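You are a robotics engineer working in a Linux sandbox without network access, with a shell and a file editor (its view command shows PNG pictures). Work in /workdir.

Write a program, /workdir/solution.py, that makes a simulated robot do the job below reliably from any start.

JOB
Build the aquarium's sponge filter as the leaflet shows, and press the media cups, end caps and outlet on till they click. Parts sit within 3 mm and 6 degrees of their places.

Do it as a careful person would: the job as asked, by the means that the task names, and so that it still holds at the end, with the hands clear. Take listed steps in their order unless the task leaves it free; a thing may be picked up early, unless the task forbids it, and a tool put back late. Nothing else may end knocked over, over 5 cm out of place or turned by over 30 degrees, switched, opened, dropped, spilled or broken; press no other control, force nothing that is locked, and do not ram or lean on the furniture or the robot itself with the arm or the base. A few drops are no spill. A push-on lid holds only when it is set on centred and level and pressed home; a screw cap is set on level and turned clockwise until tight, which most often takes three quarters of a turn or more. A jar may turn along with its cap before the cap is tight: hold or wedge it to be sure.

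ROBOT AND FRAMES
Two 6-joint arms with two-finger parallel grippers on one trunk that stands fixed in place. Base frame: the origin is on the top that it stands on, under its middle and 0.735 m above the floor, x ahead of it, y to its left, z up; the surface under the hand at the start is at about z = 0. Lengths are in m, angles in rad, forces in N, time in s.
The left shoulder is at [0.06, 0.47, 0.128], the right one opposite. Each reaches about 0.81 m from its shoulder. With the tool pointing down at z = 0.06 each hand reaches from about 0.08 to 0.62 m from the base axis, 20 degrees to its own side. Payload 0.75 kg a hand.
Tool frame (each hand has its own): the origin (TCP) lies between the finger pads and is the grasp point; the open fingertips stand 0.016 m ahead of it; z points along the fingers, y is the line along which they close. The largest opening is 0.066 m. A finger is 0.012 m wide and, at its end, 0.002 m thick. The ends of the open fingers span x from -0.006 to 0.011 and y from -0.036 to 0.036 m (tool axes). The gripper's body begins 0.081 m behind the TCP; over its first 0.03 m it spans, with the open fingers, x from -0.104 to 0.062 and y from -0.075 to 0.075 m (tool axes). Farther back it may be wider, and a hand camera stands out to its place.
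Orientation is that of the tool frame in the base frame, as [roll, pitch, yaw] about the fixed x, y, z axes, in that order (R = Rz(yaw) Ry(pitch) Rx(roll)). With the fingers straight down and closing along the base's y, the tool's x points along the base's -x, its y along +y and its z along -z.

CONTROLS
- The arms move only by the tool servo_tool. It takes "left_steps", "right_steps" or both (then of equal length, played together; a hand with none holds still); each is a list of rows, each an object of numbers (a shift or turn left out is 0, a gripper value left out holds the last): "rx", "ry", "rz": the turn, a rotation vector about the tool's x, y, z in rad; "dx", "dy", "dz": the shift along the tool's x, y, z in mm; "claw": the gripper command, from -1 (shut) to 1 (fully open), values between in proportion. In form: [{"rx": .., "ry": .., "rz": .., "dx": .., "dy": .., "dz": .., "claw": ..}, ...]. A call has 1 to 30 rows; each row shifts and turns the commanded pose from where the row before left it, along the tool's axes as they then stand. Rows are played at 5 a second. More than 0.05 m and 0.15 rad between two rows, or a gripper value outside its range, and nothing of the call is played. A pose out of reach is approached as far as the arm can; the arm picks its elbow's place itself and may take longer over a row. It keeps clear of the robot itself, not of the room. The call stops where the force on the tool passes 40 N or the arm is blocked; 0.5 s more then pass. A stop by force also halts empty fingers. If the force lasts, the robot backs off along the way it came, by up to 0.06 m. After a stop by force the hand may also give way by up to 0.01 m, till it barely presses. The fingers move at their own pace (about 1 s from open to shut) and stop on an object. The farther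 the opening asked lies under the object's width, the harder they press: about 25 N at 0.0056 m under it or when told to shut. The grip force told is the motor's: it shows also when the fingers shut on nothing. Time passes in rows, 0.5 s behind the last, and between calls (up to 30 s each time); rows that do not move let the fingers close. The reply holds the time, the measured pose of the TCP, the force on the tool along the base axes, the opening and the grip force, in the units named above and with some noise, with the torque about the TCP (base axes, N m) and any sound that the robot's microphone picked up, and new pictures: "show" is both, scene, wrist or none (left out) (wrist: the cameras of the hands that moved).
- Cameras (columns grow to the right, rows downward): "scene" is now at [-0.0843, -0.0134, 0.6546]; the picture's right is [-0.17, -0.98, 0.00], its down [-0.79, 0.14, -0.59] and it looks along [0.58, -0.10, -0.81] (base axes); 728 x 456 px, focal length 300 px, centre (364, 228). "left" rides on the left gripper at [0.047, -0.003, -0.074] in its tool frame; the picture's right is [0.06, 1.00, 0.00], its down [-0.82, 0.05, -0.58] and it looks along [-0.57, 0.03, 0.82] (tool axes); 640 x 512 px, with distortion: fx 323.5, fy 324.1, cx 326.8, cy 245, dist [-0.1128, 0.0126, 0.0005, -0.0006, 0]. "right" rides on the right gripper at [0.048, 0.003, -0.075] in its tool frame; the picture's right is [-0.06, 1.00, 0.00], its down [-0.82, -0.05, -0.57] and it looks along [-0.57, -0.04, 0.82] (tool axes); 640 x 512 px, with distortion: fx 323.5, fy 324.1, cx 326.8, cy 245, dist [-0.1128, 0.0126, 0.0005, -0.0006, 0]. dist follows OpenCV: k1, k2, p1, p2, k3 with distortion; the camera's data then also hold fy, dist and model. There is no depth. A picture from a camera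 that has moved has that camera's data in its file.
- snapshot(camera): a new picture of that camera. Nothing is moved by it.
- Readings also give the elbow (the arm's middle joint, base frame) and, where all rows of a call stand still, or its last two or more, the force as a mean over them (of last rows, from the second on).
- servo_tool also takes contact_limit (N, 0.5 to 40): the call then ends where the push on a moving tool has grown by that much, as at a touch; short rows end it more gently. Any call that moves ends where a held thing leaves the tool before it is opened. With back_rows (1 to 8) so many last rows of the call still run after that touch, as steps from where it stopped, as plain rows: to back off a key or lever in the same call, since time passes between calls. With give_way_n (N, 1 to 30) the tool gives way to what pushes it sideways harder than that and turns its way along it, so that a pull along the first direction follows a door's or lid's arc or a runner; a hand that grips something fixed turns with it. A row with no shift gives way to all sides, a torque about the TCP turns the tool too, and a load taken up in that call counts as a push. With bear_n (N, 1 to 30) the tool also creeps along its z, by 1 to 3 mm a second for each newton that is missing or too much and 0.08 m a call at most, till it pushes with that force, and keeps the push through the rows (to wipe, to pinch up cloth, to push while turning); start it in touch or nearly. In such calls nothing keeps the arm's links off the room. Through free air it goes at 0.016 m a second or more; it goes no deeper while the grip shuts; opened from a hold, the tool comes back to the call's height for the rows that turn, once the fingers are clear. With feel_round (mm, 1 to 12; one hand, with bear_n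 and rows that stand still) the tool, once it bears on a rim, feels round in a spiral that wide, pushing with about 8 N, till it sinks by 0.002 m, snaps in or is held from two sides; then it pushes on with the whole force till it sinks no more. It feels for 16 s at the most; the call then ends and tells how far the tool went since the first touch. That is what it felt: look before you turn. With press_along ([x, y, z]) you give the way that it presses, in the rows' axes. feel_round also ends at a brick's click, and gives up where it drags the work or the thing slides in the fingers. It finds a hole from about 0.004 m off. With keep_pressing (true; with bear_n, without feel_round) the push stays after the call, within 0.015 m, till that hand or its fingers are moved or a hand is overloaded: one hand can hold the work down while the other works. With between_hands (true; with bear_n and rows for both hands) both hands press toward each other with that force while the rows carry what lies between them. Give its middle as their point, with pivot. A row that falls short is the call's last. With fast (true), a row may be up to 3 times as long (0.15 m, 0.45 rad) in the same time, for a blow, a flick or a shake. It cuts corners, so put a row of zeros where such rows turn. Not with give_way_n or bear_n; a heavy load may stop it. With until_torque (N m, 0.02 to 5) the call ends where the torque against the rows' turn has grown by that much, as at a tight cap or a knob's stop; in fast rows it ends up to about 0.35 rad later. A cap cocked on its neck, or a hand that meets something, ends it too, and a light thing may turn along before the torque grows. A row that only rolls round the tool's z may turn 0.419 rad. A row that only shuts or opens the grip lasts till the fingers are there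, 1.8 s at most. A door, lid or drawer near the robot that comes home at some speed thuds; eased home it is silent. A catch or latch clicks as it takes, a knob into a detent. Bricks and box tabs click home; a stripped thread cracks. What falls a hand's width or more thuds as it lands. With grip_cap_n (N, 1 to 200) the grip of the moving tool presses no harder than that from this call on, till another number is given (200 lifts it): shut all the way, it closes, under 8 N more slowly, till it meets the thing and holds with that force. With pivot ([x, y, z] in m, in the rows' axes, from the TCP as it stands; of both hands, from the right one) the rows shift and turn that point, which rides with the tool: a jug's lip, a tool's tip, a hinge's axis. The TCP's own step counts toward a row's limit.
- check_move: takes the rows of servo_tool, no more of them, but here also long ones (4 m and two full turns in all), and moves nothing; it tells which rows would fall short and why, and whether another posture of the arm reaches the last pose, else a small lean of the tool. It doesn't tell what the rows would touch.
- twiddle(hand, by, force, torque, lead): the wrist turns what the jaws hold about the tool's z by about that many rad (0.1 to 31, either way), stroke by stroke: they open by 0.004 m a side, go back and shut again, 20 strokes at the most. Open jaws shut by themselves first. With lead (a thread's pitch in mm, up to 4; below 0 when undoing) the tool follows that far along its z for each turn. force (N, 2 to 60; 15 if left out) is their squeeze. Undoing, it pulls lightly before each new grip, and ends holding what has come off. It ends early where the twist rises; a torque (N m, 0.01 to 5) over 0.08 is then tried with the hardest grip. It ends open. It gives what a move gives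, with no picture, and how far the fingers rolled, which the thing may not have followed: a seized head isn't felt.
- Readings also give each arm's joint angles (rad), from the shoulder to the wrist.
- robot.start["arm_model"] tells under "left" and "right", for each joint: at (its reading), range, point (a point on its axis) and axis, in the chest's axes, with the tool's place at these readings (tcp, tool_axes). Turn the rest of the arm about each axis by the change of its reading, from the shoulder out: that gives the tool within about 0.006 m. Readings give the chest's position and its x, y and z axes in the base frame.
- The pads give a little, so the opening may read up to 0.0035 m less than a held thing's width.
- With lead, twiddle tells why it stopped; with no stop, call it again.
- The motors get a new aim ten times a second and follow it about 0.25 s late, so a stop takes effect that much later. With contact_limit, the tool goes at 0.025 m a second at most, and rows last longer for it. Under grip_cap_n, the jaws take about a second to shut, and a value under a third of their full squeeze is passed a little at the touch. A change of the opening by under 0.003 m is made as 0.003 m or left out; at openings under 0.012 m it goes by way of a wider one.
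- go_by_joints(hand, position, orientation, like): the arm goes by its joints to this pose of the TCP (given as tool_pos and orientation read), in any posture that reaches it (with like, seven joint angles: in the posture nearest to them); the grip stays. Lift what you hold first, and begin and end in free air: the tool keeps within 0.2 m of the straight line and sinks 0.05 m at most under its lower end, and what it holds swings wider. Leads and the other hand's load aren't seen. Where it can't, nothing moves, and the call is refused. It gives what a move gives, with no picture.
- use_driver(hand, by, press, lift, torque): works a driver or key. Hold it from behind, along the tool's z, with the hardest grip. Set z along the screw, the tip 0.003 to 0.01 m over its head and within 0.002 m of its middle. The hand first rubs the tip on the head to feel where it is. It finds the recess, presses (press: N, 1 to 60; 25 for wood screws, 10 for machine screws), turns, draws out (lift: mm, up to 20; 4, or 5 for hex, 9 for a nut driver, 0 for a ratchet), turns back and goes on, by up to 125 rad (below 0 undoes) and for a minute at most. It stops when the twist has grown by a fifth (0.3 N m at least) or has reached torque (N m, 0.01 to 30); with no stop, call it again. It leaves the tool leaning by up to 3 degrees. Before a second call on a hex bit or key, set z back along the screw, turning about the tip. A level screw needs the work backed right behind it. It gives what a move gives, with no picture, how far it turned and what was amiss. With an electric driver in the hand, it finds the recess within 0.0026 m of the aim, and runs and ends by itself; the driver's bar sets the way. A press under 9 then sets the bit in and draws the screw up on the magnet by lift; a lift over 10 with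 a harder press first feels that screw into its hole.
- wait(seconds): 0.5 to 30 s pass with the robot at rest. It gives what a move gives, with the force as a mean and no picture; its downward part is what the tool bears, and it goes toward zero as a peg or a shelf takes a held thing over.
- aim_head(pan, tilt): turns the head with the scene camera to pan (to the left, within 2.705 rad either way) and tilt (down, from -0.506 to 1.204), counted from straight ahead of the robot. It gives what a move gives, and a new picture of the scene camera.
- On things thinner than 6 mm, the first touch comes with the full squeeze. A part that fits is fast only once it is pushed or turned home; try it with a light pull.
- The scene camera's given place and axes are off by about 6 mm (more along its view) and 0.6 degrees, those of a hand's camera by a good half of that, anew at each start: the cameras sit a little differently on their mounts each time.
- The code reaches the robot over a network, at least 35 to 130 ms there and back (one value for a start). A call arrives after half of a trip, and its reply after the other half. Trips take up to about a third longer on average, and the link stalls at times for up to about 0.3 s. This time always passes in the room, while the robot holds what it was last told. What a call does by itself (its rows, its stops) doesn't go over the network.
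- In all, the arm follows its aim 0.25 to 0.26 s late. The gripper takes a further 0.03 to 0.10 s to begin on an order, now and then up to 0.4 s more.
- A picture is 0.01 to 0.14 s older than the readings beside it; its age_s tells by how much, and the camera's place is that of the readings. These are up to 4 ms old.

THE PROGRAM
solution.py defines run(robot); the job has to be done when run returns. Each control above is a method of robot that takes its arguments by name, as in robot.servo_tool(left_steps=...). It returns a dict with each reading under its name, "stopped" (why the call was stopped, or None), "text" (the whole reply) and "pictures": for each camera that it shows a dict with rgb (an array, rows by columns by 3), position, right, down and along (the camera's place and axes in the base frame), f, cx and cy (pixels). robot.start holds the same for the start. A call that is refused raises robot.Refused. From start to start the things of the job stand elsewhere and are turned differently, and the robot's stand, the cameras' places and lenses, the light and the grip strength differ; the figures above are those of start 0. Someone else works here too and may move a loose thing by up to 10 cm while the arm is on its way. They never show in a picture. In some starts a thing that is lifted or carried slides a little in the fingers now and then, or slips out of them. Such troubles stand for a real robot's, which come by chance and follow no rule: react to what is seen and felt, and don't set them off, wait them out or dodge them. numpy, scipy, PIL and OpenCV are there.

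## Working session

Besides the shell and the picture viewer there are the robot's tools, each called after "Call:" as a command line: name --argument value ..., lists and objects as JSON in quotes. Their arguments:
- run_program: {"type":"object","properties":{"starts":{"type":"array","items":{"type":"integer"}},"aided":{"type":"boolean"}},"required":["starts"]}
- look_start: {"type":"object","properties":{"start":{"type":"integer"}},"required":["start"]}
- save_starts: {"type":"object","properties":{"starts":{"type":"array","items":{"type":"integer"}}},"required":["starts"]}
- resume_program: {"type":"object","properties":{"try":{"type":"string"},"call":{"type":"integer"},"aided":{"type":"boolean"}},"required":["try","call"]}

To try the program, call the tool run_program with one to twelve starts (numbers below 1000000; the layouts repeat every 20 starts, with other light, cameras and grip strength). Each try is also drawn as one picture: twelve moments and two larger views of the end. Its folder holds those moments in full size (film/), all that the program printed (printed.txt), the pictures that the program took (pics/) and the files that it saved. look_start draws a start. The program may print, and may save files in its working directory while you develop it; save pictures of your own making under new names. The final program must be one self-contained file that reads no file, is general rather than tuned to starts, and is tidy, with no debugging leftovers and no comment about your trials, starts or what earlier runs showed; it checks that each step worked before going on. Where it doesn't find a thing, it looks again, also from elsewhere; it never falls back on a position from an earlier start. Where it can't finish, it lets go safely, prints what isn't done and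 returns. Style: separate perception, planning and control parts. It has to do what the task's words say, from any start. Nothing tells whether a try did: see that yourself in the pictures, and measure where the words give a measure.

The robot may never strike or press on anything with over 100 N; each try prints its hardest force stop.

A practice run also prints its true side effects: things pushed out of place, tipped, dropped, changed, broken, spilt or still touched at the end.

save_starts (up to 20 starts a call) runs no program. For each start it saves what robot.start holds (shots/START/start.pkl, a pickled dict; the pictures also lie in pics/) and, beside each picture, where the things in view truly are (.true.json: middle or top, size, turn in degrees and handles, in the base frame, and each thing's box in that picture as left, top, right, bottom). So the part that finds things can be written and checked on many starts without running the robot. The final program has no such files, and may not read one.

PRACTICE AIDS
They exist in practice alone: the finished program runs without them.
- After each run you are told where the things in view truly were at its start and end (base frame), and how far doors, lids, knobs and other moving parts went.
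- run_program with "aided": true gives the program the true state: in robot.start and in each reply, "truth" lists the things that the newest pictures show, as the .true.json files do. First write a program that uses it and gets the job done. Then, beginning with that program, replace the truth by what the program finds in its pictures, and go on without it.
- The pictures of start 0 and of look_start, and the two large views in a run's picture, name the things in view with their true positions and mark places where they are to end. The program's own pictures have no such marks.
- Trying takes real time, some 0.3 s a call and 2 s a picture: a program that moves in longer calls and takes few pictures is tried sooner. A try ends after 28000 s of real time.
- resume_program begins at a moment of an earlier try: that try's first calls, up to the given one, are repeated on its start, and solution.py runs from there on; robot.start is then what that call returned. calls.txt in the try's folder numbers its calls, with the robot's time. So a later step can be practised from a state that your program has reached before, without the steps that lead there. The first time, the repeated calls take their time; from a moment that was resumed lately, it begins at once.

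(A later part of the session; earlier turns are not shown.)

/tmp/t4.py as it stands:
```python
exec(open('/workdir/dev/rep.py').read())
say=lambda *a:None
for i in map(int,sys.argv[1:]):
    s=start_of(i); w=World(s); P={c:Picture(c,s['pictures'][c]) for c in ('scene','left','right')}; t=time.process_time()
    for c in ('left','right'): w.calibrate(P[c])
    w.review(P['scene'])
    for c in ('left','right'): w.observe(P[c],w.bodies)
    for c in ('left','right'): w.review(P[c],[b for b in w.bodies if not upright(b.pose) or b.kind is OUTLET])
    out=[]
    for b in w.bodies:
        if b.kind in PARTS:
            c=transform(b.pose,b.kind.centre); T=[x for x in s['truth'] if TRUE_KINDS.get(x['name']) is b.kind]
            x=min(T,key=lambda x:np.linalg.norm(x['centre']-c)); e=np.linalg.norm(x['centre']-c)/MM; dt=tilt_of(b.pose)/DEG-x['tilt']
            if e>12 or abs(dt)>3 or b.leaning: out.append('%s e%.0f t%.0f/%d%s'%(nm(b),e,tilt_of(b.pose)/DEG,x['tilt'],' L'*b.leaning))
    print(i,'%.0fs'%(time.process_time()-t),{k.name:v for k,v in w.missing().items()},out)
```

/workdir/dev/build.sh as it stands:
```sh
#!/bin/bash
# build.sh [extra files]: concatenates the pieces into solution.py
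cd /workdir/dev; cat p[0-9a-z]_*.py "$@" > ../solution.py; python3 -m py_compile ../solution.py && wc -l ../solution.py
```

```bash
cd /workdir/dev; cat pa_job.py
```

```text
# ======================================================================
# Control, part 2: the job, step by step.
# ======================================================================

class Job:
    """Fetches one part after another, puts it on, and sees that it sits."""

    MOST_MOVES = 60
    MOST_FAILURES = 7
    STRIDE = 30 * MM
    PUSHES = (4, 9, 14, 18, 22, 26)

    def __init__(self, robot):
        self.robot, self.world = robot, World(robot.start)
        self.arms = {limb: Arm(robot, self.world, limb) for limb in self.world.limbs.values()}
        self.strategy = Strategy(self.world)
        self.move, self.lost_at, self.presses, self.searches = None, [], Counter(), 0
        self.finished = False

    def other(self, limb):
        return next(each for each in self.arms if each is not limb)

    def limb_near(self, point):
        return self.world.limbs["left" if point[1] > 0 else "right"]

    # ---- moving

    def way_to(self, limb, tool):
        held = [body for body in self.world.bodies if body.parent is limb.tool]
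        load = [(body.kind, body.local) for body in held]
        return route(limb, limb.linkage.solve(tool), self.world.things([limb] + held), load)

    def travel(self, limb, tool, width=None):
        corners = self.way_to(limb, tool)
        if corners is None:
            raise Stuck("there is no free way for the %s arm" % limb.side)
        self.arms[limb].follow(corners, self.STRIDE, width=width)

    def park(self, limb):
        side = np.sign(limb.chain.shoulder[1])
        tool = pose([0.24, side * 0.36, 0.24]) @ about(Z, -side * 40 * DEG) @ about(Y, 170 * DEG)
        if np.abs(tool - limb.tool.pose).max() > 0.05:
            self.travel(limb, tool, WIDEST)

    def go_watch(self, limb, target, slant, across=np.zeros(3), keep_off=()):
        """Brings a hand's camera to where it sees a point.  Tells whether there is such a place."""
        things = self.world.things([limb])
        for tool in islice(viewpoints(limb, target, slant, things + list(keep_off), things, across), 6):
            if (corners := self.way_to(limb, tool)) is not None:
                self.arms[limb].follow(corners, self.STRIDE)
                return True
        return False

    # ---- looking

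    def picture(self, camera):
        return Picture(camera, self.robot.snapshot(camera=camera)["pictures"][camera])

    def survey(self):
        """Calibrates the hands' cameras, and finds everything on the board."""
        world = self.world
        pictures = {camera: Picture(camera, data) for camera, data in self.robot.start["pictures"].items()}
        for side in world.limbs:
            world.calibrate(pictures[side])
        world.review(pictures["scene"])
        for side in world.limbs:
            world.observe(pictures[side], world.bodies)
        self.overlook()
        for y in (0.12, 0.3, -0.12, -0.3):
            unsure = [body for body in world.loose(*PARTS) if not upright(body.pose) or body.kind.keyed]
            self.look_at(np.array([0.4, y, 0.07]), unsure)

    def overlook(self):
        """Clears the view and looks over the whole table."""
        for limb in self.arms:
            self.park(limb)
        for body in self.world.loose(*PARTS):
            body.loosen(body.slack(0.4))
        self.world.review(self.picture("scene"), margin=0.2 * bool(self.lost_at))

    def look_at(self, point, afresh=(), limb=None, across=np.zeros(3)):
        """Has a close look at a point and at what stands round it."""
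        limb = limb or self.limb_near(point)
        self.park(self.other(limb))
        if self.go_watch(limb, point, 28 * DEG, across):
            return self.world.review(self.picture(limb.side), afresh, 0.2 * bool(self.lost_at))
        return set()

    def search(self):
        """Looks closely where parts were lost, then over the board and beyond it, till nothing is missing."""
        self.searches += 1
        jitter = np.random.default_rng(self.searches).uniform(-0.04, 0.04, 2)
        grid = [(x, side * y) for side in (1, -1) for x, y in ((0.42, 0.06), (0.27, 0.08), (0.27, 0.3), (0.44, 0.3))]
        for spot in self.lost_at[-1:] + list(grid + jitter):
            if self.world.missing():
                self.look_at(np.r_[spot, 0.06])

    def sight(self, limbs, body):
        """Measures a held part, and the work beneath it, with some hands' cameras."""
        seen, work = set(), self.world.work()
        for limb in limbs:
            matches = self.world.observe(self.picture(limb.side), work + [body])
            seen |= {each for each, match in matches.items() if match.good}
        if body not in seen:
            raise Stuck("the %s is not seen in the hand" % body.kind.name)
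        return seen.intersection(work)

    # ---- handling

    def take(self, move):
        """Grips a part where it is."""
        body, carry = move.body, move.carry
        limb, arm, planned = carry.limb, self.arms[carry.limb], body.pose
        grasp = inverse(planned) @ carry.take
        self.travel(limb, backed_off(carry.take, STAND_OFF), opening_for(carry.width))
        for distance, within in ((0.4 * STAND_OFF, 2 * MM), (0, 1.5 * MM)):
            afresh = [body] if distance and not upright(planned) else []
            seen = self.world.review(self.picture(limb.side), afresh)
            shift = twist_between(carry.take, body.pose @ grasp)
            if body not in seen or np.linalg.norm(shift[:3]) > 8 * MM or np.linalg.norm(shift[3:]) > 12 * DEG:
                raise Stuck("the %s is not where it was" % body.kind.name)
            arm.settle(backed_off(body.pose @ grasp, distance), PAD, within)
        if not arm.grip(carry.width, body.kind.soft):
            arm.open(opening_for(carry.width))
            raise Stuck("the %s was missed" % body.kind.name)
        body.attach(limb.tool)
        body.step = None

    def lift(self, move):
        limb, body = move.carry.limb, move.body
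        self.arms[limb].glide(shifted(limb.tool.pose, 30 * MM * Z))
        body.loosen(body.slack(1.5))
        self.sight([limb], body)

    def bring(self, move, base, seat, depth):
        """Carries the held part over a place."""
        fitting = Fitting(move.carry.limb, move.body, base, seat)
        fitting.planned = move.carry.put
        fitting.plan(move.carry.width, self.world.things([move.body], limbs=False), depth + HOVER)
        self.travel(fitting.limb, fitting.tool(depth + HOVER))
        move.body.loosen(move.body.slack(1.2))
        return fitting

    def let_go(self, move, parent):
        limb = move.carry.limb
        arm = self.arms[limb]
        arm.relax()
        move.body.attach(parent)
        arm.open(opening_for(move.carry.width))
        move.body.loosen(spread(1.5, 2))
        arm.glide(backed_off(limb.tool.pose, STAND_OFF))

    def set_down(self, move):
        """Sets the held part down on a free spot of the board."""
        board = self.world.of_kind(BOARD)[0]
        fitting = self.bring(move, board, inverse(board.pose) @ move.spot, 0)
        arm = self.arms[fitting.limb]
        self.world.observe(self.picture(fitting.limb.side), self.world.bodies)
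        arm.settle(fitting.tool(9 * MM), fitting.tip(), 2.5 * MM)
        arm.glide(fitting.tool(-1.5 * MM), 2.5 * MM, free=False)
        self.let_go(move, self.world.belief)
        move.body.rest(move.spot, 2)

    def put_on(self, move):
        """Brings the held part to its place and sets it in.  Returns the cameras that see it there."""
        step, body, limb = move.step, move.body, move.carry.limb
        arm, helper = self.arms[limb], self.other(limb)
        fitting = self.bring(move, self.world.foot, step.seat, step.depth)
        sweep = limb.pieces(fitting.tool(0)) + limb.pieces(backed_off(fitting.tool(0), STAND_OFF))
        mouth, across = transform(self.world.foot.pose @ step.seat, step.depth * Z), np.cross(limb.tool.pose[:3, 1], Z)
        watchers = [limb] + [helper] * self.go_watch(helper, mouth, 60 * DEG, across, sweep)
        for _ in range(5):
            self.line_up(fitting, step, watchers)
            if self.enter(fitting, step, watchers):
                return fitting, watchers
            arm.glide(fitting.tool(step.depth + 12 * MM))
            self.loosen_work()
            body.loosen(body.slack(1))
        raise Stuck("the %s does not go on" % body.kind.name)

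    def line_up(self, fitting, step, watchers):
        """Brings the part square over the mouth of its place, till looking again changes little."""
        for height in (11 * MM, 6 * MM, 6 * MM, 6 * MM):
            before = fitting.tool(step.depth)
            if not self.sight(watchers, fitting.body):
                raise Stuck("the foot is not where it was")
            change = twist_between(before, fitting.tool(step.depth))
            self.arms[fitting.limb].settle(fitting.tool(step.depth + height), fitting.tip(), 1.3 * MM)
            if height < 10 * MM and np.linalg.norm(change[:3]) < 3 * MM and np.linalg.norm(change[3:]) < 3 * DEG:
                return
            fitting.body.loosen(fitting.body.slack(0.4))

    def enter(self, fitting, step, watchers):
        """Lowers the part past the mouth of its place.  Tells whether it went in."""
        arm, body = self.arms[fitting.limb], fitting.body
        arm.glide(fitting.tool(step.depth - 7 * MM), 2.5 * MM, free=False)
        if fitting.height() > step.depth - 3.5 * MM:
            arm.lean(fitting.tool(fitting.height()), fitting.tip(), 4)
        if step.kind.soft:  # Held lightly, it may have slid in the jaws instead.
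            body.loosen(body.slack(3))
            self.sight(watchers, body)
        return fitting.height() < step.depth - 3.5 * MM

    def press(self, fitting, step, clicks):
        """Presses harder and harder till the part clicks, if it is one that does, or slides in the jaws."""
        arm = self.arms[fitting.limb]
        if step.kind.soft:
            arm.glide(fitting.tool(3 * MM), 5 * MM, free=False)
            return
        for force in self.PUSHES if step.clicks else self.PUSHES[:2]:
            if arm.clicks == clicks and fitting.height() > -3.5 * MM:
                arm.lean(fitting.tool(max(fitting.height(), 0)), fitting.tip(), force)

    def loosen_work(self):
        for body in self.world.work():
            body.loosen(body.slack(1.0 if body.kind is FOOT else 0.3))

    def check(self, move, clicked, watchers):
        """Looks whether a part that has just been let go sits on its place."""
        world, step, body = self.world, move.step, move.body
        self.loosen_work()
        body.place(world.foot, step.seat, spread(np.array([0.4, 0.4, 3]), np.array([1.5, 1.5, 4])))
        body.step = step
        seen = [body in world.review(self.picture(limb.side)) for limb in watchers]
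        if body not in world.bodies:
            self.lost_at.append(body.pose[:2, 3])
            raise Stuck("the %s has not stayed on" % body.kind.name)
        self.presses[step] += 1
        _, height, tilt, yaw = world.misfit(body, step)
        low = any(seen) and height < 2.5 * MM and tilt < 5 * DEG
        body.home = (clicked if step.clicks else low) and yaw < 3.5 * DEG
        if not body.home and self.presses[step] >= 3 and (low or clicked):
            print("the %s sits on its place, but it is not sure that it is home" % body.kind.name)
            body.home = True
        if not body.home and not world.engaged(body, step):
            body.rest(body.pose, 1, leaning=True)

    # ---- the course of the work

    def choose(self):
        """The next move, on a part that has just been seen from close by."""
        world, examined = self.world, []
        if world.missing() and (self.searches < len(self.lost_at) + 1 or self.lacking()):
            self.search()
        for _ in range(6):
            if self.lacking():
                self.search()
            if self.lacking():
                raise Stuck("not found: " + ", ".join(kind.name for kind in world.missing()))
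            move = self.strategy.next_move()
            if move.body in examined:
                break
            examined.append(move.body)
            middle, across = transform(move.body.pose, move.body.kind.centre), np.cross(move.body.pose[:3, 2], Z)
            self.look_at(middle, [move.body], move.carry.limb, across)
        if move.carry.limb is None or move.body not in world.bodies:
            raise Stuck("there is no way to take a %s" % move.step.kind.name)
        return move

    def lacking(self):
        """Whether something is missing that is needed for the next step."""
        missing = self.world.missing()
        return any(missing[kind] for kind in (BOARD, FOOT, self.world.open_steps()[0].kind))

    def advance(self):
        """Makes the next move."""
        move = self.choose()
        limb, placed = move.carry.limb, move.body.step is move.step
        self.park(self.other(limb))
        self.move, clicks = move, self.arms[limb].clicks
        self.take(move)
        if move.spot is not None:
            self.strategy.relays[move.body] += 1
            self.lift(move)
            self.set_down(move)
        else:
            if placed:
                fitting, watchers = Fitting(limb, move.body, self.world.foot, move.step.seat), [limb]
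            else:
                self.lift(move)
                fitting, watchers = self.put_on(move)
            self.press(fitting, move.step, clicks)
            self.let_go(move, self.world.foot)
            self.move = None
            self.check(move, self.arms[limb].clicks > clicks, watchers)
        self.move = None

    def recover(self):
        """After a mishap: frees the hand and takes it out of the way."""
        move, body, limb = self.move, self.move.body, self.move.carry.limb
        arm = self.arms[limb]
        held = body.parent is limb.tool and arm.holds()
        self.strategy.shunned.append(limb.tool.pose if body.parent is limb.tool else move.carry.take)
        if held:
            clear = self.world.foot.pose @ move.step.seat @ pose((move.step.depth + HOVER) * Z)
            arm.glide(shifted(limb.tool.pose, np.clip(clear[2, 3] - body.pose[2, 3], 10 * MM, 0.1) * Z))
            self.park(self.other(limb))
            self.set_down(self.strategy.aside(move))
        else:
            if body.parent is limb.tool:
                self.world.bodies.remove(body)
                self.lost_at.append(body.pose[:2, 3])
                self.loosen_work()
            arm.open(opening_for(move.carry.width))
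            arm.glide(backed_off(limb.tool.pose, STAND_OFF))
        self.move = None

    def inspect(self):
        """Looks at the finished filter from both sides; a part that has come off opens its step again."""
        middle = transform(self.world.foot.pose, 0.12 * Z)
        for limb in self.arms:
            if self.go_watch(limb, middle, 60 * DEG, Y):
                self.world.review(self.picture(limb.side))
            self.park(limb)
        self.finished = not self.world.open_steps()

    def attempt(self, action):
        """Tells whether an action ran to its end."""
        try:
            action()
            return True
        except (Stuck, self.robot.Refused, np.linalg.LinAlgError) as trouble:
            print(trouble)
            return False

    def proceed(self):
        """One round of the work: the next move or, after the last, a look at the result."""
        if self.move:
            self.recover()
        self.overlook()
        if self.world.open_steps():
            self.advance()
        else:
            self.inspect()

    def stand_clear(self):
        if self.move:
            self.recover()
        for limb in self.arms:
            self.park(limb)

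    def run(self):
        self.attempt(self.survey)
        failures = 0
        for _ in range(self.MOST_MOVES):
            failures = 0 if self.attempt(self.proceed) else failures + 1
            if self.finished or failures == self.MOST_FAILURES:
                break
        if not any(self.attempt(self.stand_clear) for _ in range(3)) and self.move:
            self.attempt(lambda: self.arms[self.move.carry.limb].open(WIDEST))
        for step in self.world.open_steps():
            print("not done: the %s is not home on its place" % step.kind.name)


def run(robot):
    Job(robot).run()
```

```bash
cd /workdir/dev; sed -i "s/' L'\*b.leaning/' L'*bool(b.leaning)/" /tmp/t4.py; cp /tmp/t4.py t4.py; ./build.sh harness.py; cat smoke.py; cat rep.py; (python3 t4.py 0 1 2 3 4 5 6 7 8 9 > /tmp/a.txt 2>&1 & python3 t4.py 10 11 12 13 14 15 16 17 18 19 > /tmp/b.txt 2>&1; wait); cat /tmp/a.txt /tmp/b.txt
```

```text
2188 ../solution.py
# replays the first calls of an earlier run through solution.py, to catch plain errors
import os,sys,pickle,runpy,json; os.environ['OPENBLAS_NUM_THREADS']='1'; os.makedirs('/tmp/sm',exist_ok=True); os.chdir('/tmp/sm'); os.system('rm -f say.txt')
s=pickle.load(open('/workdir/shots/0/start.pkl','rb'))
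class R:
    start=s; Refused=KeyError; n=0
    def servo_tool(self,**k):
        self.n+=1
        if self.n>3: raise SystemExit('smoke ok')
        return {**s,'stopped':None}
    def snapshot(self,camera): return s
try: runpy.run_path('/workdir/solution.py')['run'](R())
finally: os.system('tail -n 3 say.txt 2>/dev/null | cut -c1-200')
# offline replay of a recorded run's perception:  w, pic = at(run, call)  (world just before that snapshot)
exec(open('/workdir/dev/off.py').read())
from PIL import Image
class Rec:
    def __init__(s, run):
        s.dir = sorted(glob.glob('/workdir/runs/%s*' % run))[-1]; s.L = pickle.load(open(s.dir + '/log.pkl', 'rb'))
        s.first = min(int(f.split('_')[-1][:-4]) for f in glob.glob(s.dir + '/ck_adv_*.pkl'))
        s.off = int(open(s.dir + '/calls.txt').read().strip().split('\n')[-1].split()[0].strip('.:')) - len(s.L)
    def pic(s, n):
        name, k, o = s.L[n - 1 - s.off]; c = k['camera']; d = dict(o['pictures'][c])
        fs = sorted(glob.glob(s.dir + '/pics/*_%s.png' % c)); own = [i + 1 + s.off for i, x in enumerate(s.L) if x[0] == 'snapshot' and x[1]['camera'] == c]
        d['rgb'] = np.array(Image.open(fs[len(fs) - len(own) + own.index(n)]).convert('RGB')); STATE['truth'] = o.get('truth'); return Picture(c, d)
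    def at(s, n, ck=None, quiet=True):
        ck = ck or max(k for k in (int(f.split('_')[-1][:-4]) for f in glob.glob(s.dir + '/ck_adv_*.pkl')) if k < n)
        j = restore(s.dir + '/ck_adv_%d.pkl' % ck, None); w = j.world
        for i in range(ck + 1, n):
            name, k, o = s.L[i - 1 - s.off]; STATE['n'] = i
            if name == 'snapshot': w.observe(s.pic(i), w.bodies)
            else: w.read(o)
        STATE['n'] = n
        return j, s.pic(n)
def say(*a): builtins.print('[%d]' % STATE['n'], *a)
def show(w, p, name='x'): overlay(w, p, name); return cv2.imread('ov_%s.jpg' % name)
def desc(kind, f): return '%s c%s ax%s x%s' % (kind.name, (transform(f, kind.centre) / MM).round(1), f[:3, 2].round(2), f[:3, 0].round(2))
0 13s {} []
1 14s {} ['cap e11 t90/0']
2 16s {} ['stra e6 t66/66 L', 'outl e5 t93/90 L', 'cap e5 t90/0']
3 13s {} []
4 13s {} []
5 14s {} []
6 12s {} []
7 11s {} []
8 10s {} []
9 15s {} ['spon e16 t0/0', 'cup e15 t0/0', 'tube e13 t0/0', 'outl e13 t92/90', 'cap e15 t0/0']
10 12s {} []
11 11s {} []
12 13s {} ['cap e8 t90/0']
13 13s {} []
14 11s {} []
15 13s {} []
16 11s {} []
17 12s {} []
18 15s {} []
19 12s {} []
```

```bash
cd /workdir/dev; python3 smoke.py 2>&1 | tail -4
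```

```text
[0]   see left !spon:1.00/165/6.2 tube:0.90/179/4.8
[0]   see right foot:0.95/393/4.6 spon:1.00/160/6.0
[3]   see scene boar:0.99/378/4.3
smoke ok
```

Call:
run_program --starts '[52,53,54,55,56,57,58,59,60,62,64,67]' --aided true

```text
start 52: the program ran to its end; ended at 958 s after 452 calls; force stops 0; side effects: none; picture: runs/021_start52/film.png
truly, at the start (base frame, m): strainer middle [0.448, 0.221, 0.052], turned -174.0 degrees; filter sponge middle [0.436, 0.313, 0.039], turned 38.0 degrees; strainer middle [0.508, 0.024, 0.052], turned -172.0 degrees; filter sponge middle [0.385, -0.327, 0.039], turned -102.0 degrees; lift tube middle [0.469, 0.105, 0.089], turned -90.0 degrees; media cup middle [0.316, 0.232, 0.032], turned 13.0 degrees; end cap middle [0.285, 0.384, 0.018], turned -73.0 degrees; media cup middle [0.293, -0.178, 0.032], turned 76.0 degrees; end cap middle [0.498, -0.231, 0.018], turned -139.0 degrees; outlet middle [0.453, -0.007, 0.021], turned -122.0 degrees; weighted filter foot middle [0.339, 0.035, 0.026], turned -90.0 degrees; work board middle [0.362, 0.035, 0.012], turned -90.0 degrees; leaflet middle [0.642, -0.028, 0.133], turned -91.0 degrees
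truly, at the end (base frame, m): strainer middle [0.337, -0.026, 0.111], turned 86.0 degrees; filter sponge middle [0.407, 0.12, 0.039], turned -151.0 degrees; strainer middle [0.335, 0.102, 0.111], turned -132.0 degrees; filter sponge middle [0.385, -0.327, 0.039], turned -102.0 degrees; lift tube middle [0.336, 0.038, 0.113], turned -113.0 degrees; media cup middle [0.335, 0.102, 0.056], turned -2.0 degrees; end cap middle [0.285, 0.384, 0.018], turned -73.0 degrees; media cup middle [0.337, -0.026, 0.056], turned 81.0 degrees; end cap middle [0.498, -0.231, 0.018], turned -139.0 degrees; outlet middle [0.253, 0.172, 0.027], turned -179.0 degrees; weighted filter foot middle [0.336, 0.038, 0.026], turned -89.0 degrees; work board middle [0.362, 0.035, 0.012], turned -90.0 degrees; leaflet middle [0.642, -0.028, 0.133], turned -91.0 degrees
the sponge is not seen in the hand
the sponge does not go on
the sponge does not go on
the sponge does not go on
there is no place to set the sponge down
there is no place to set the sponge down
there is no place to set the sponge down
there is no place to set the sponge down
there is no place to set the sponge down
there is no place to set the sponge down
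not done: the sponge is not home on its place
not done: the sponge is not home on its place
not done: the end cap is not home on its place
not done: the end cap is not home on its place
not done: the outlet is not home on its place

start 53: the program ran to its end; ended at 1651 s after 618 calls; force stops 0; side effects: none; picture: runs/021_start53/film.png
truly, at the start (base frame, m): strainer middle [0.504, 0.097, 0.052], turned -173.0 degrees; filter sponge middle [0.47, 0.216, 0.039], turned 33.0 degrees; strainer middle [0.489, -0.219, 0.02], turned -147.0 degrees; filter sponge middle [0.454, -0.344, 0.039], turned -19.0 degrees; lift tube middle [0.469, 0.055, 0.089], turned -90.0 degrees; media cup middle [0.279, 0.16, 0.032], turned -90.0 degrees; end cap middle [0.334, 0.345, 0.018], turned -140.0 degrees; media cup middle [0.469, -0.092, 0.032], turned 154.0 degrees; end cap middle [0.353, -0.322, 0.018], turned -145.0 degrees; outlet middle [0.507, -0.157, 0.021], turned -90.0 degrees; weighted filter foot middle [0.34, -0.015, 0.026], turned -90.0 degrees; work board middle [0.362, -0.015, 0.012], turned -90.0 degrees; leaflet middle [0.656, -0.014, 0.133], turned -89.0 degrees
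truly, at the end (base frame, m): strainer middle [0.336, 0.054, 0.111], turned 137.0 degrees; filter sponge middle [0.336, 0.054, 0.113], turned 7.0 degrees; strainer middle [0.336, -0.074, 0.111], turned -113.0 degrees; filter sponge middle [0.336, -0.074, 0.113], turned 21.0 degrees; lift tube middle [0.336, -0.01, 0.113], turned -64.0 degrees; media cup middle [0.335, -0.074, 0.056], turned -109.0 degrees; end cap middle [0.334, 0.345, 0.018], turned -140.0 degrees; media cup middle [0.336, 0.054, 0.056], turned -180.0 degrees; end cap middle [0.353, -0.322, 0.018], turned -145.0 degrees; outlet middle [0.507, -0.157, 0.021], turned -90.0 degrees; weighted filter foot middle [0.336, -0.01, 0.026], turned -90.0 degrees; work board middle [0.362, -0.015, 0.012], turned -90.0 degrees
the sponge does not go on
the sponge is not seen in the hand
the right arm stopped in row 1 (right hand): the held thing left the t
not found: strainer
not found: strainer
not found: strainer
not found: strainer
not done: the strainer is not home on its place
not done: the sponge is not home on its place
not done: the end cap is not home on its place
not done: the end cap is not home on its place
not done: the outlet is not home on its place

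start 54: the program ran to its end; ended at 1196 s after 402 calls; force stops 0; side effects: none; picture: runs/021_start54/film.png
truly, at the start (base frame, m): strainer middle [0.432, 0.098, 0.052], turned 82.0 degrees; filter sponge middle [0.422, 0.334, 0.039], turned 98.0 degrees; strainer middle [0.272, -0.041, 0.052], turned -27.0 degrees; filter sponge middle [0.387, -0.338, 0.039], turned -26.0 degrees; lift tube middle [0.469, 0.055, 0.089], turned -90.0 degrees; media cup middle [0.324, 0.181, 0.032], turned -164.0 degrees; end cap middle [0.312, 0.355, 0.018], turned -157.0 degrees; media cup middle [0.452, -0.234, 0.032], turned 177.0 degrees; end cap middle [0.282, -0.312, 0.018], turned -170.0 degrees; outlet middle [0.372, -0.224, 0.022], turned 71.0 degrees; weighted filter foot middle [0.34, -0.015, 0.026], turned -90.0 degrees; work board middle [0.362, -0.015, 0.012], turned -90.0 degrees; leaflet middle [0.666, -0.027, 0.133], turned -91.0 degrees
truly, at the end (base frame, m): strainer middle [0.337, -0.08, 0.111], turned -171.0 degrees; filter sponge middle [0.337, 0.048, 0.113], turned -21.0 degrees; strainer middle [0.337, 0.049, 0.111], turned -51.0 degrees; filter sponge middle [0.387, -0.338, 0.039], turned -26.0 degrees; lift tube middle [0.337, -0.016, 0.113], turned -106.0 degrees; media cup middle [0.337, -0.08, 0.056], turned -171.0 degrees; end cap middle [0.312, 0.355, 0.018], turned -157.0 degrees; media cup middle [0.337, 0.048, 0.056], turned -134.0 degrees; end cap middle [0.282, -0.312, 0.018], turned -170.0 degrees; outlet middle [0.252, -0.195, 0.021], turned 30.0 degrees; weighted filter foot middle [0.337, -0.016, 0.026], turned -90.0 degrees; work board middle [0.362, -0.015, 0.012], turned -90.0 degrees
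the media cup is not where it was
the sponge is not seen in the hand
the sponge does not go on
the left arm stopped in row 10 (left hand): the held thing left the to
there is no way to take a strainer
there is no way to take a strainer
the strainer is not where it was
there is no way to take a strainer
not done: the strainer is not home on its place
not done: the sponge is not home on its place
not done: the sponge is not home on its place
not done: the end cap is not home on its place
not done: the end cap is not home on its place
not done: the outlet is not home on its place

start 55: the program ran to its end; ended at 1314 s after 534 calls; force stops 0; side effects: none; picture: runs/021_start55/film.png
truly, at the start (base frame, m): strainer middle [0.444, 0.2, 0.052], turned -11.0 degrees; filter sponge middle [0.368, 0.387, 0.039], turned -128.0 degrees; strainer middle [0.272, 0.034, 0.052], turned -68.0 degrees; filter sponge middle [0.339, -0.301, 0.039], turned 102.0 degrees; lift tube middle [0.469, 0.105, 0.089], turned -90.0 degrees; media cup middle [0.325, 0.207, 0.032], turned 70.0 degrees; end cap middle [0.295, 0.34, 0.018], turned 135.0 degrees; media cup middle [0.502, -0.019, 0.032], turned -31.0 degrees; end cap middle [0.35, -0.231, 0.018], turned -28.0 degrees; outlet middle [0.435, -0.097, 0.021], turned -47.0 degrees; weighted filter foot middle [0.34, 0.035, 0.026], turned -90.0 degrees; work board middle [0.362, 0.035, 0.012], turned -90.0 degrees; leaflet middle [0.662, 0.008, 0.133], turned -88.0 degrees
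truly, at the end (base frame, m): strainer middle [0.337, 0.098, 0.111], turned -130.0 degrees; filter sponge middle [0.337, 0.099, 0.113], turned -131.0 degrees; strainer middle [0.337, -0.03, 0.111], turned -40.0 degrees; filter sponge middle [0.339, -0.301, 0.039], turned 102.0 degrees; lift tube middle [0.337, 0.035, 0.113], turned -104.0 degrees; media cup middle [0.337, -0.03, 0.056], turned 67.0 degrees; end cap middle [0.295, 0.34, 0.018], turned 135.0 degrees; media cup middle [0.337, 0.098, 0.056], turned -10.0 degrees; end cap middle [0.35, -0.231, 0.018], turned -28.0 degrees; outlet middle [0.435, -0.097, 0.021], turned -47.0 degrees; weighted filter foot middle [0.337, 0.034, 0.026], turned -90.0 degrees; work board middle [0.362, 0.035, 0.012], turned -90.0 degrees
the sponge does not go on
the sponge does not go on
the left arm stopped in row 5 (left hand): the held thing left the too
not found: strainer
not found: strainer
not found: strainer
there is no way to take a strainer
not done: the strainer is not home on its place
not done: the sponge is not home on its place
not done: the sponge is not home on its place
not done: the end cap is not home on its place
not done: the end cap is not home on its place
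not done: the outlet is not home on its place

start 56: the program ran to its end; ended at 1550 s after 642 calls; force stops 0; side effects: none; picture: runs/021_start56/film.png
truly, at the start (base frame, m): strainer middle [0.339, -0.172, 0.052], turned -142.0 degrees; filter sponge middle [0.393, 0.323, 0.039], turned -40.0 degrees; strainer middle [0.408, -0.026, 0.052], turned 96.0 degrees; filter sponge middle [0.439, -0.312, 0.039], turned 25.0 degrees; lift tube middle [0.469, 0.055, 0.089], turned -90.0 degrees; media cup middle [0.315, 0.162, 0.032], turned -147.0 degrees; end cap middle [0.299, 0.279, 0.018], turned -104.0 degrees; media cup middle [0.465, -0.09, 0.032], turned -98.0 degrees; end cap middle [0.365, -0.348, 0.018], turned 91.0 degrees; outlet middle [0.503, -0.2, 0.021], turned 11.0 degrees; weighted filter foot middle [0.34, -0.015, 0.026], turned -90.0 degrees; work board middle [0.362, -0.015, 0.012], turned -90.0 degrees; leaflet middle [0.653, 0.055, 0.133], turned -91.0 degrees
truly, at the end (base frame, m): strainer middle [0.337, -0.079, 0.111], turned 46.0 degrees; filter sponge middle [0.337, 0.049, 0.113], turned 128.0 degrees; strainer middle [0.337, 0.049, 0.111], turned -178.0 degrees; filter sponge middle [0.439, -0.312, 0.039], turned 25.0 degrees; lift tube middle [0.336, -0.015, 0.113], turned -45.0 degrees; media cup middle [0.336, -0.079, 0.056], turned -159.0 degrees; end cap middle [0.299, 0.279, 0.018], turned -104.0 degrees; media cup middle [0.337, 0.049, 0.056], turned -77.0 degrees; end cap middle [0.365, -0.348, 0.018], turned 92.0 degrees; outlet middle [0.267, -0.274, 0.021], turned 89.0 degrees; weighted filter foot middle [0.337, -0.015, 0.026], turned -90.0 degrees; work board middle [0.362,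 -0.015, 0.012], turned -90.0 degrees
the sponge does not go on
the sponge does not go on
the sponge does not go on
the left arm stopped in row 1 (left hand): the held thing left the too
not found: strainer
not found: strainer
there is no way to take a strainer
not done: the strainer is not home on its place
not done: the sponge is not home on its place
not done: the sponge is not home on its place
not done: the end cap is not home on its place
not done: the end cap is not home on its place
not done: the outlet is not home on its place

start 57: the program ran to its end; ended at 972 s after 292 calls; force stops 0; side effects: none; picture: runs/021_start57/film.png
truly, at the start (base frame, m): strainer middle [0.491, 0.096, 0.052], turned -67.0 degrees; filter sponge middle [0.398, 0.419, 0.039], turned -96.0 degrees; strainer middle [0.299, -0.11, 0.052], turned -149.0 degrees; filter sponge middle [0.426, -0.264, 0.039], turned 157.0 degrees; lift tube middle [0.469, 0.155, 0.089], turned -90.0 degrees; media cup middle [0.282, 0.3, 0.032], turned 32.0 degrees; end cap middle [0.496, 0.358, 0.018], turned -130.0 degrees; media cup middle [0.446, -0.012, 0.032], turned -41.0 degrees; end cap middle [0.309, -0.219, 0.018], turned -147.0 degrees; outlet middle [0.472, -0.114, 0.021], turned 32.0 degrees; weighted filter foot middle [0.339, 0.085, 0.026], turned -90.0 degrees; work board middle [0.362, 0.085, 0.012], turned -90.0 degrees; leaflet middle [0.655, 0.044, 0.133], turned -87.0 degrees
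truly, at the end (base frame, m): strainer middle [0.34, 0.147, 0.111], turned -39.0 degrees; filter sponge middle [0.339, 0.147, 0.113], turned -117.0 degrees; strainer middle [0.339, 0.019, 0.111], turned 40.0 degrees; filter sponge middle [0.426, -0.264, 0.039], turned 157.0 degrees; lift tube middle [0.339, 0.083, 0.113], turned 82.0 degrees; media cup middle [0.34, 0.147, 0.056], turned 14.0 degrees; end cap middle [0.496, 0.358, 0.018], turned -130.0 degrees; media cup middle [0.339, 0.019, 0.056], turned -40.0 degrees; end cap middle [0.309, -0.219, 0.018], turned -147.0 degrees; outlet middle [0.387, -0.172, 0.021], turned 30.0 degrees; weighted filter foot middle [0.34, 0.083, 0.026], turned -91.0 degrees; work board middle [0.362, 0.085, 0.012], turned -90.0 degrees
the sponge is not seen in the hand
the left arm stopped in row 1 (left hand): the held thing left the too
the left arm stopped in row 9 (left hand): the held thing left the too
there is no way to take a strainer
there is no way to take a strainer
there is no way to take a strainer
there is no way to take a strainer
not done: the strainer is not home on its place
not done: the sponge is not home on its place
not done: the sponge is not home on its place
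not done: the end cap is not home on its place
not done: the end cap is not home on its place
not done: the outlet is not home on its place

start 58: the program ran to its end; ended at 1263 s after 667 calls; force stops 0; side effects: none; picture: runs/021_start58/film.png
truly, at the start (base frame, m): strainer middle [0.389, 0.063, 0.052], turned 85.0 degrees; filter sponge middle [0.501, 0.188, 0.039], turned 117.0 degrees; strainer middle [0.411, -0.012, 0.052], turned 60.0 degrees; filter sponge middle [0.295, -0.358, 0.039], turned -76.0 degrees; lift tube middle [0.469, 0.005, 0.089], turned -90.0 degrees; media cup middle [0.279, 0.11, 0.032], turned -90.0 degrees; end cap middle [0.329, 0.264, 0.018], turned 160.0 degrees; media cup middle [0.3, -0.223, 0.032], turned -120.0 degrees; end cap middle [0.392, -0.397, 0.018], turned 77.0 degrees; outlet middle [0.419, -0.109, 0.021], turned -57.0 degrees; weighted filter foot middle [0.339, -0.065, 0.026], turned -90.0 degrees; work board middle [0.362, -0.065, 0.012], turned -90.0 degrees; leaflet middle [0.658, -0.09, 0.133], turned -90.0 degrees
truly, at the end (base frame, m): strainer middle [0.336, 0.001, 0.111], turned 132.0 degrees; filter sponge middle [0.207, 0.12, 0.034], turned -137.0 degrees; strainer middle [0.337, -0.127, 0.111], turned -41.0 degrees; filter sponge middle [0.295, -0.358, 0.039], turned -76.0 degrees; lift tube middle [0.337, -0.064, 0.113], turned -85.0 degrees; media cup middle [0.336, 0.001, 0.056], turned -99.0 degrees; end cap middle [0.329, 0.264, 0.018], turned 160.0 degrees; media cup middle [0.337, -0.127, 0.056], turned -81.0 degrees; end cap middle [0.392, -0.397, 0.018], turned 77.0 degrees; outlet middle [0.253, -0.164, 0.021], turned 1.0 degrees; weighted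 filter foot middle [0.337, -0.063, 0.026], turned -90.0 degrees; work board middle [0.362, -0.065, 0.012], turned -90.0 degrees; leaflet middle [0.658, -0.09, 0.133], turned -90.0 degrees
the sponge does not go on
the sponge does not go on
the sponge does not go on
the sponge does not go on
the sponge does not go on
the sponge does not go on
there is no place to set the sponge down
there is no place to set the sponge down
there is no place to set the sponge down
there is no place to set the sponge down
not done: the sponge is not home on its place
not done: the sponge is not home on its place
not done: the end cap is not home on its place
not done: the end cap is not home on its place
not done: the outlet is not home on its place

start 59: the program ran to its end; ended at 1733 s after 668 calls; force stops 0; side effects: none; picture: runs/021_start59/film.png
truly, at the start (base frame, m): strainer middle [0.489, -0.061, 0.052], turned -48.0 degrees; filter sponge middle [0.306, 0.175, 0.039], turned 81.0 degrees; strainer middle [0.469, -0.12, 0.052], turned 151.0 degrees; filter sponge middle [0.425, -0.296, 0.039], turned 123.0 degrees; lift tube middle [0.469, 0.005, 0.089], turned -90.0 degrees; media cup middle [0.485, 0.15, 0.032], turned -81.0 degrees; end cap middle [0.366, 0.259, 0.018], turned -172.0 degrees; media cup middle [0.292, -0.287, 0.032], turned 80.0 degrees; end cap middle [0.319, -0.416, 0.018], turned -80.0 degrees; outlet middle [0.421, -0.101, 0.021], turned 96.0 degrees; weighted filter foot middle [0.34, -0.065, 0.026], turned -90.0 degrees; work board middle [0.362, -0.065, 0.012], turned -90.0 degrees; leaflet middle [0.656, -0.077, 0.133], turned -93.0 degrees
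truly, at the end (base frame, m): strainer middle [0.338, -0.129, 0.111], turned -93.0 degrees; filter sponge middle [0.269, 0.172, 0.034], turned -91.0 degrees; strainer middle [0.337, -0.001, 0.111], turned 22.0 degrees; filter sponge middle [0.337, -0.001, 0.113], turned -12.0 degrees; lift tube middle [0.338, -0.065, 0.113], turned -112.0 degrees; media cup middle [0.337, -0.001, 0.056], turned -97.0 degrees; end cap middle [0.366, 0.259, 0.018], turned -172.0 degrees; media cup middle [0.337, -0.129, 0.056], turned 113.0 degrees; end cap middle [0.319, -0.416, 0.018], turned -80.0 degrees; outlet middle [0.257, -0.208, 0.021], turned 30.0 degrees; weighted filter foot middle [0.337, -0.065, 0.026], turned -90.0 degrees; work board middle [0.362, -0.065, 0.012], turned -90.0 degrees
the sponge does not go on
the sponge does not go on
the right arm stopped in row 9 (right hand): the held thing left the t
not found: strainer
not found: strainer
not found: strainer
there is no way to take a strainer
not done: the strainer is not home on its place
not done: the sponge is not home on its place
not done: the sponge is not home on its place
not done: the end cap is not home on its place
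not done: the end cap is not home on its place
not done: the outlet is not home on its place

start 60: the program ran to its end; ended at 1259 s after 548 calls; force stops 0; side effects: none; picture: runs/021_start60/film.png
truly, at the start (base frame, m): strainer middle [0.288, 0.119, 0.052], turned -114.0 degrees; filter sponge middle [0.346, 0.266, 0.039], turned -109.0 degrees; strainer middle [0.416, -0.15, 0.052], turned 152.0 degrees; filter sponge middle [0.386, -0.336, 0.039], turned 97.0 degrees; lift tube middle [0.469, 0.055, 0.089], turned -90.0 degrees; media cup middle [0.486, 0.121, 0.032], turned 167.0 degrees; end cap middle [0.44, 0.271, 0.018], turned 98.0 degrees; media cup middle [0.301, -0.163, 0.032], turned -56.0 degrees; end cap middle [0.293, -0.323, 0.018], turned -134.0 degrees; outlet middle [0.476, -0.123, 0.021], turned 94.0 degrees; weighted filter foot middle [0.34, -0.015, 0.026], turned -90.0 degrees; work board middle [0.362, -0.015, 0.012], turned -90.0 degrees; leaflet middle [0.643, -0.093, 0.133], turned -89.0 degrees
truly, at the end (base frame, m): strainer middle [0.335, 0.049, 0.111], turned 115.0 degrees; filter sponge middle [0.335, 0.049, 0.113], turned -168.0 degrees; strainer middle [0.335, -0.079, 0.111], turned 82.0 degrees; filter sponge middle [0.386, -0.336, 0.039], turned 97.0 degrees; lift tube middle [0.335, -0.015, 0.113], turned -14.0 degrees; media cup middle [0.335, -0.079, 0.056], turned 145.0 degrees; end cap middle [0.44, 0.271, 0.018], turned 98.0 degrees; media cup middle [0.335, 0.049, 0.056], turned -56.0 degrees; end cap middle [0.293, -0.323, 0.018], turned -134.0 degrees; outlet middle [0.326, -0.254, 0.021], turned 30.0 degrees; weighted filter foot middle [0.335, -0.015, 0.026], turned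 -90.0 degrees; work board middle [0.362, -0.015, 0.012], turned -90.0 degrees
the sponge does not go on
the left arm stopped in row 6 (left hand): the held thing left the too
the sponge does not go on
the sponge does not go on
the left arm stopped in row 10 (left hand): the held thing left the to
there is no way to take a strainer
there is no way to take a strainer
not done: the strainer is not home on its place
not done: the sponge is not home on its place
not done: the sponge is not home on its place
not done: the end cap is not home on its place
not done: the end cap is not home on its place
not done: the outlet is not home on its place

start 62: the program ran to its end; ended at 1372 s after 654 calls; force stops 0; side effects: none; picture: runs/021_start62/film.png
truly, at the start (base frame, m): strainer middle [0.484, 0.12, 0.052], turned -166.0 degrees; filter sponge middle [0.36, 0.354, 0.039], turned -90.0 degrees; strainer middle [0.419, -0.113, 0.035], turned -39.0 degrees; filter sponge middle [0.398, -0.252, 0.039], turned -109.0 degrees; lift tube middle [0.469, 0.055, 0.089], turned -90.0 degrees; media cup middle [0.486, 0.19, 0.032], turned 39.0 degrees; end cap middle [0.323, 0.28, 0.018], turned -18.0 degrees; media cup middle [0.278, -0.239, 0.032], turned -164.0 degrees; end cap middle [0.461, -0.328, 0.018], turned 75.0 degrees; outlet middle [0.414, -0.082, 0.021], turned 94.0 degrees; weighted filter foot middle [0.339, -0.015, 0.026], turned -90.0 degrees; work board middle [0.362, -0.015, 0.012], turned -90.0 degrees; leaflet middle [0.654, 0.049, 0.133], turned -89.0 degrees
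truly, at the end (base frame, m): filter sponge middle [0.337, 0.048, 0.113], turned 28.0 degrees; filter sponge middle [0.337, -0.079, 0.113], turned -114.0 degrees; lift tube middle [0.337, -0.015, 0.113], turned -118.0 degrees; media cup middle [0.337, 0.049, 0.056], turned 15.0 degrees; end cap middle [0.337, -0.079, 0.152], turned 97.0 degrees; media cup middle [0.337, -0.079, 0.056], turned -109.0 degrees; end cap middle [0.336, 0.049, 0.152], turned -85.0 degrees; outlet middle [0.331, -0.015, 0.199], turned -88.0 degrees; weighted filter foot middle [0.337, -0.015, 0.026], turned -90.0 degrees; work board middle [0.362, -0.015, 0.012], turned -90.0 degrees
the sponge does not go on
the sponge does not go on

start 64: the program ran to its end; ended at 849 s after 293 calls; force stops 0; side effects: none; picture: runs/021_start64/film.png
truly, at the start (base frame, m): strainer middle [0.341, 0.175, 0.052], turned 12.0 degrees; filter sponge middle [0.445, 0.255, 0.039], turned -70.0 degrees; strainer middle [0.288, -0.217, 0.052], turned -66.0 degrees; filter sponge middle [0.447, -0.363, 0.039], turned 39.0 degrees; lift tube middle [0.47, 0.055, 0.089], turned -90.0 degrees; media cup middle [0.487, 0.116, 0.032], turned 84.0 degrees; end cap middle [0.288, 0.325, 0.018], turned -165.0 degrees; media cup middle [0.49, -0.123, 0.032], turned 73.0 degrees; end cap middle [0.516, -0.195, 0.018], turned 166.0 degrees; outlet middle [0.415, -0.078, 0.021], turned 72.0 degrees; weighted filter foot middle [0.34, -0.015, 0.026], turned -90.0 degrees; work board middle [0.362, -0.015, 0.012], turned -90.0 degrees; leaflet middle [0.664, -0.027, 0.133], turned -90.0 degrees
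truly, at the end (base frame, m): strainer middle [0.336, 0.047, 0.111], turned 137.0 degrees; filter sponge middle [0.336, 0.046, 0.113], turned -96.0 degrees; strainer middle [0.337, -0.082, 0.111], turned 160.0 degrees; filter sponge middle [0.447, -0.363, 0.039], turned 39.0 degrees; lift tube middle [0.336, -0.017, 0.113], turned -70.0 degrees; media cup middle [0.337, -0.081, 0.056], turned 63.0 degrees; end cap middle [0.288, 0.325, 0.018], turned -165.0 degrees; media cup middle [0.336, 0.047, 0.056], turned 107.0 degrees; end cap middle [0.516, -0.195, 0.018], turned 166.0 degrees; outlet middle [0.311, -0.333, 0.021], turned 31.0 degrees; weighted filter foot middle [0.337, -0.017, 0.026], turned -89.0 degrees; work board middle [0.362, -0.015, 0.012], turned -90.0 degrees
the left arm stopped in row 9 (left hand): the held thing left the too
there is no way to take a strainer
there is no way to take a strainer
there is no way to take a strainer
there is no way to take a strainer
there is no way to take a strainer
there is no way to take a strainer
not done: the strainer is not home on its place
not done: the sponge is not home on its place
not done: the sponge is not home on its place
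not done: the end cap is not home on its place
not done: the end cap is not home on its place
not done: the outlet is not home on its place

start 67: the program ran to its end; ended at 1320 s after 688 calls; force stops 0; side effects: none; picture: runs/021_start67/film.png
truly, at the start (base frame, m): strainer middle [0.473, -0.139, 0.052], turned 60.0 degrees; filter sponge middle [0.368, 0.27, 0.039], turned -109.0 degrees; strainer middle [0.35, -0.167, 0.052], turned -177.0 degrees; filter sponge middle [0.389, -0.359, 0.039], turned -15.0 degrees; lift tube middle [0.469, 0.055, 0.089], turned -90.0 degrees; media cup middle [0.33, 0.168, 0.032], turned -133.0 degrees; end cap middle [0.448, 0.28, 0.018], turned -19.0 degrees; media cup middle [0.28, -0.19, 0.032], turned -90.0 degrees; end cap middle [0.478, -0.28, 0.018], turned -137.0 degrees; outlet middle [0.454, -0.084, 0.021], turned -80.0 degrees; weighted filter foot middle [0.34, -0.015, 0.026], turned -90.0 degrees; work board middle [0.362, -0.015, 0.012], turned -90.0 degrees; leaflet middle [0.665, 0.011, 0.133], turned -90.0 degrees
truly, at the end (base frame, m): strainer middle [0.34, -0.078, 0.111], turned 72.0 degrees; filter sponge middle [0.34, 0.05, 0.113], turned 155.0 degrees; strainer middle [0.34, 0.05, 0.111], turned 47.0 degrees; filter sponge middle [0.389, -0.359, 0.039], turned -15.0 degrees; lift tube middle [0.34, -0.013, 0.113], turned -60.0 degrees; media cup middle [0.34, 0.05, 0.056], turned -126.0 degrees; end cap middle [0.448, 0.28, 0.018], turned -19.0 degrees; media cup middle [0.34, -0.078, 0.056], turned -106.0 degrees; end cap middle [0.478, -0.28, 0.018], turned -137.0 degrees; outlet middle [0.253, -0.335, 0.021], turned 60.0 degrees; weighted filter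 foot middle [0.34, -0.014, 0.026], turned -90.0 degrees; work board middle [0.362, -0.015, 0.012], turned -90.0 degrees; leaflet middle [0.665, 0.011, 0.133], turned -90.0 degrees
the sponge does not go on
the sponge does not go on
the sponge does not go on
the sponge does not go on
the left arm stopped in row 1 (left hand): the held thing left the too
the sponge does not go on
the sponge does not go on
there is no place to set the sponge down
there is no place to set the sponge down
there is no place to set the sponge down
not done: the sponge is not home on its place
not done: the sponge is not home on its place
not done: the end cap is not home on its place
not done: the end cap is not home on its place
not done: the outlet is not home on its place
```

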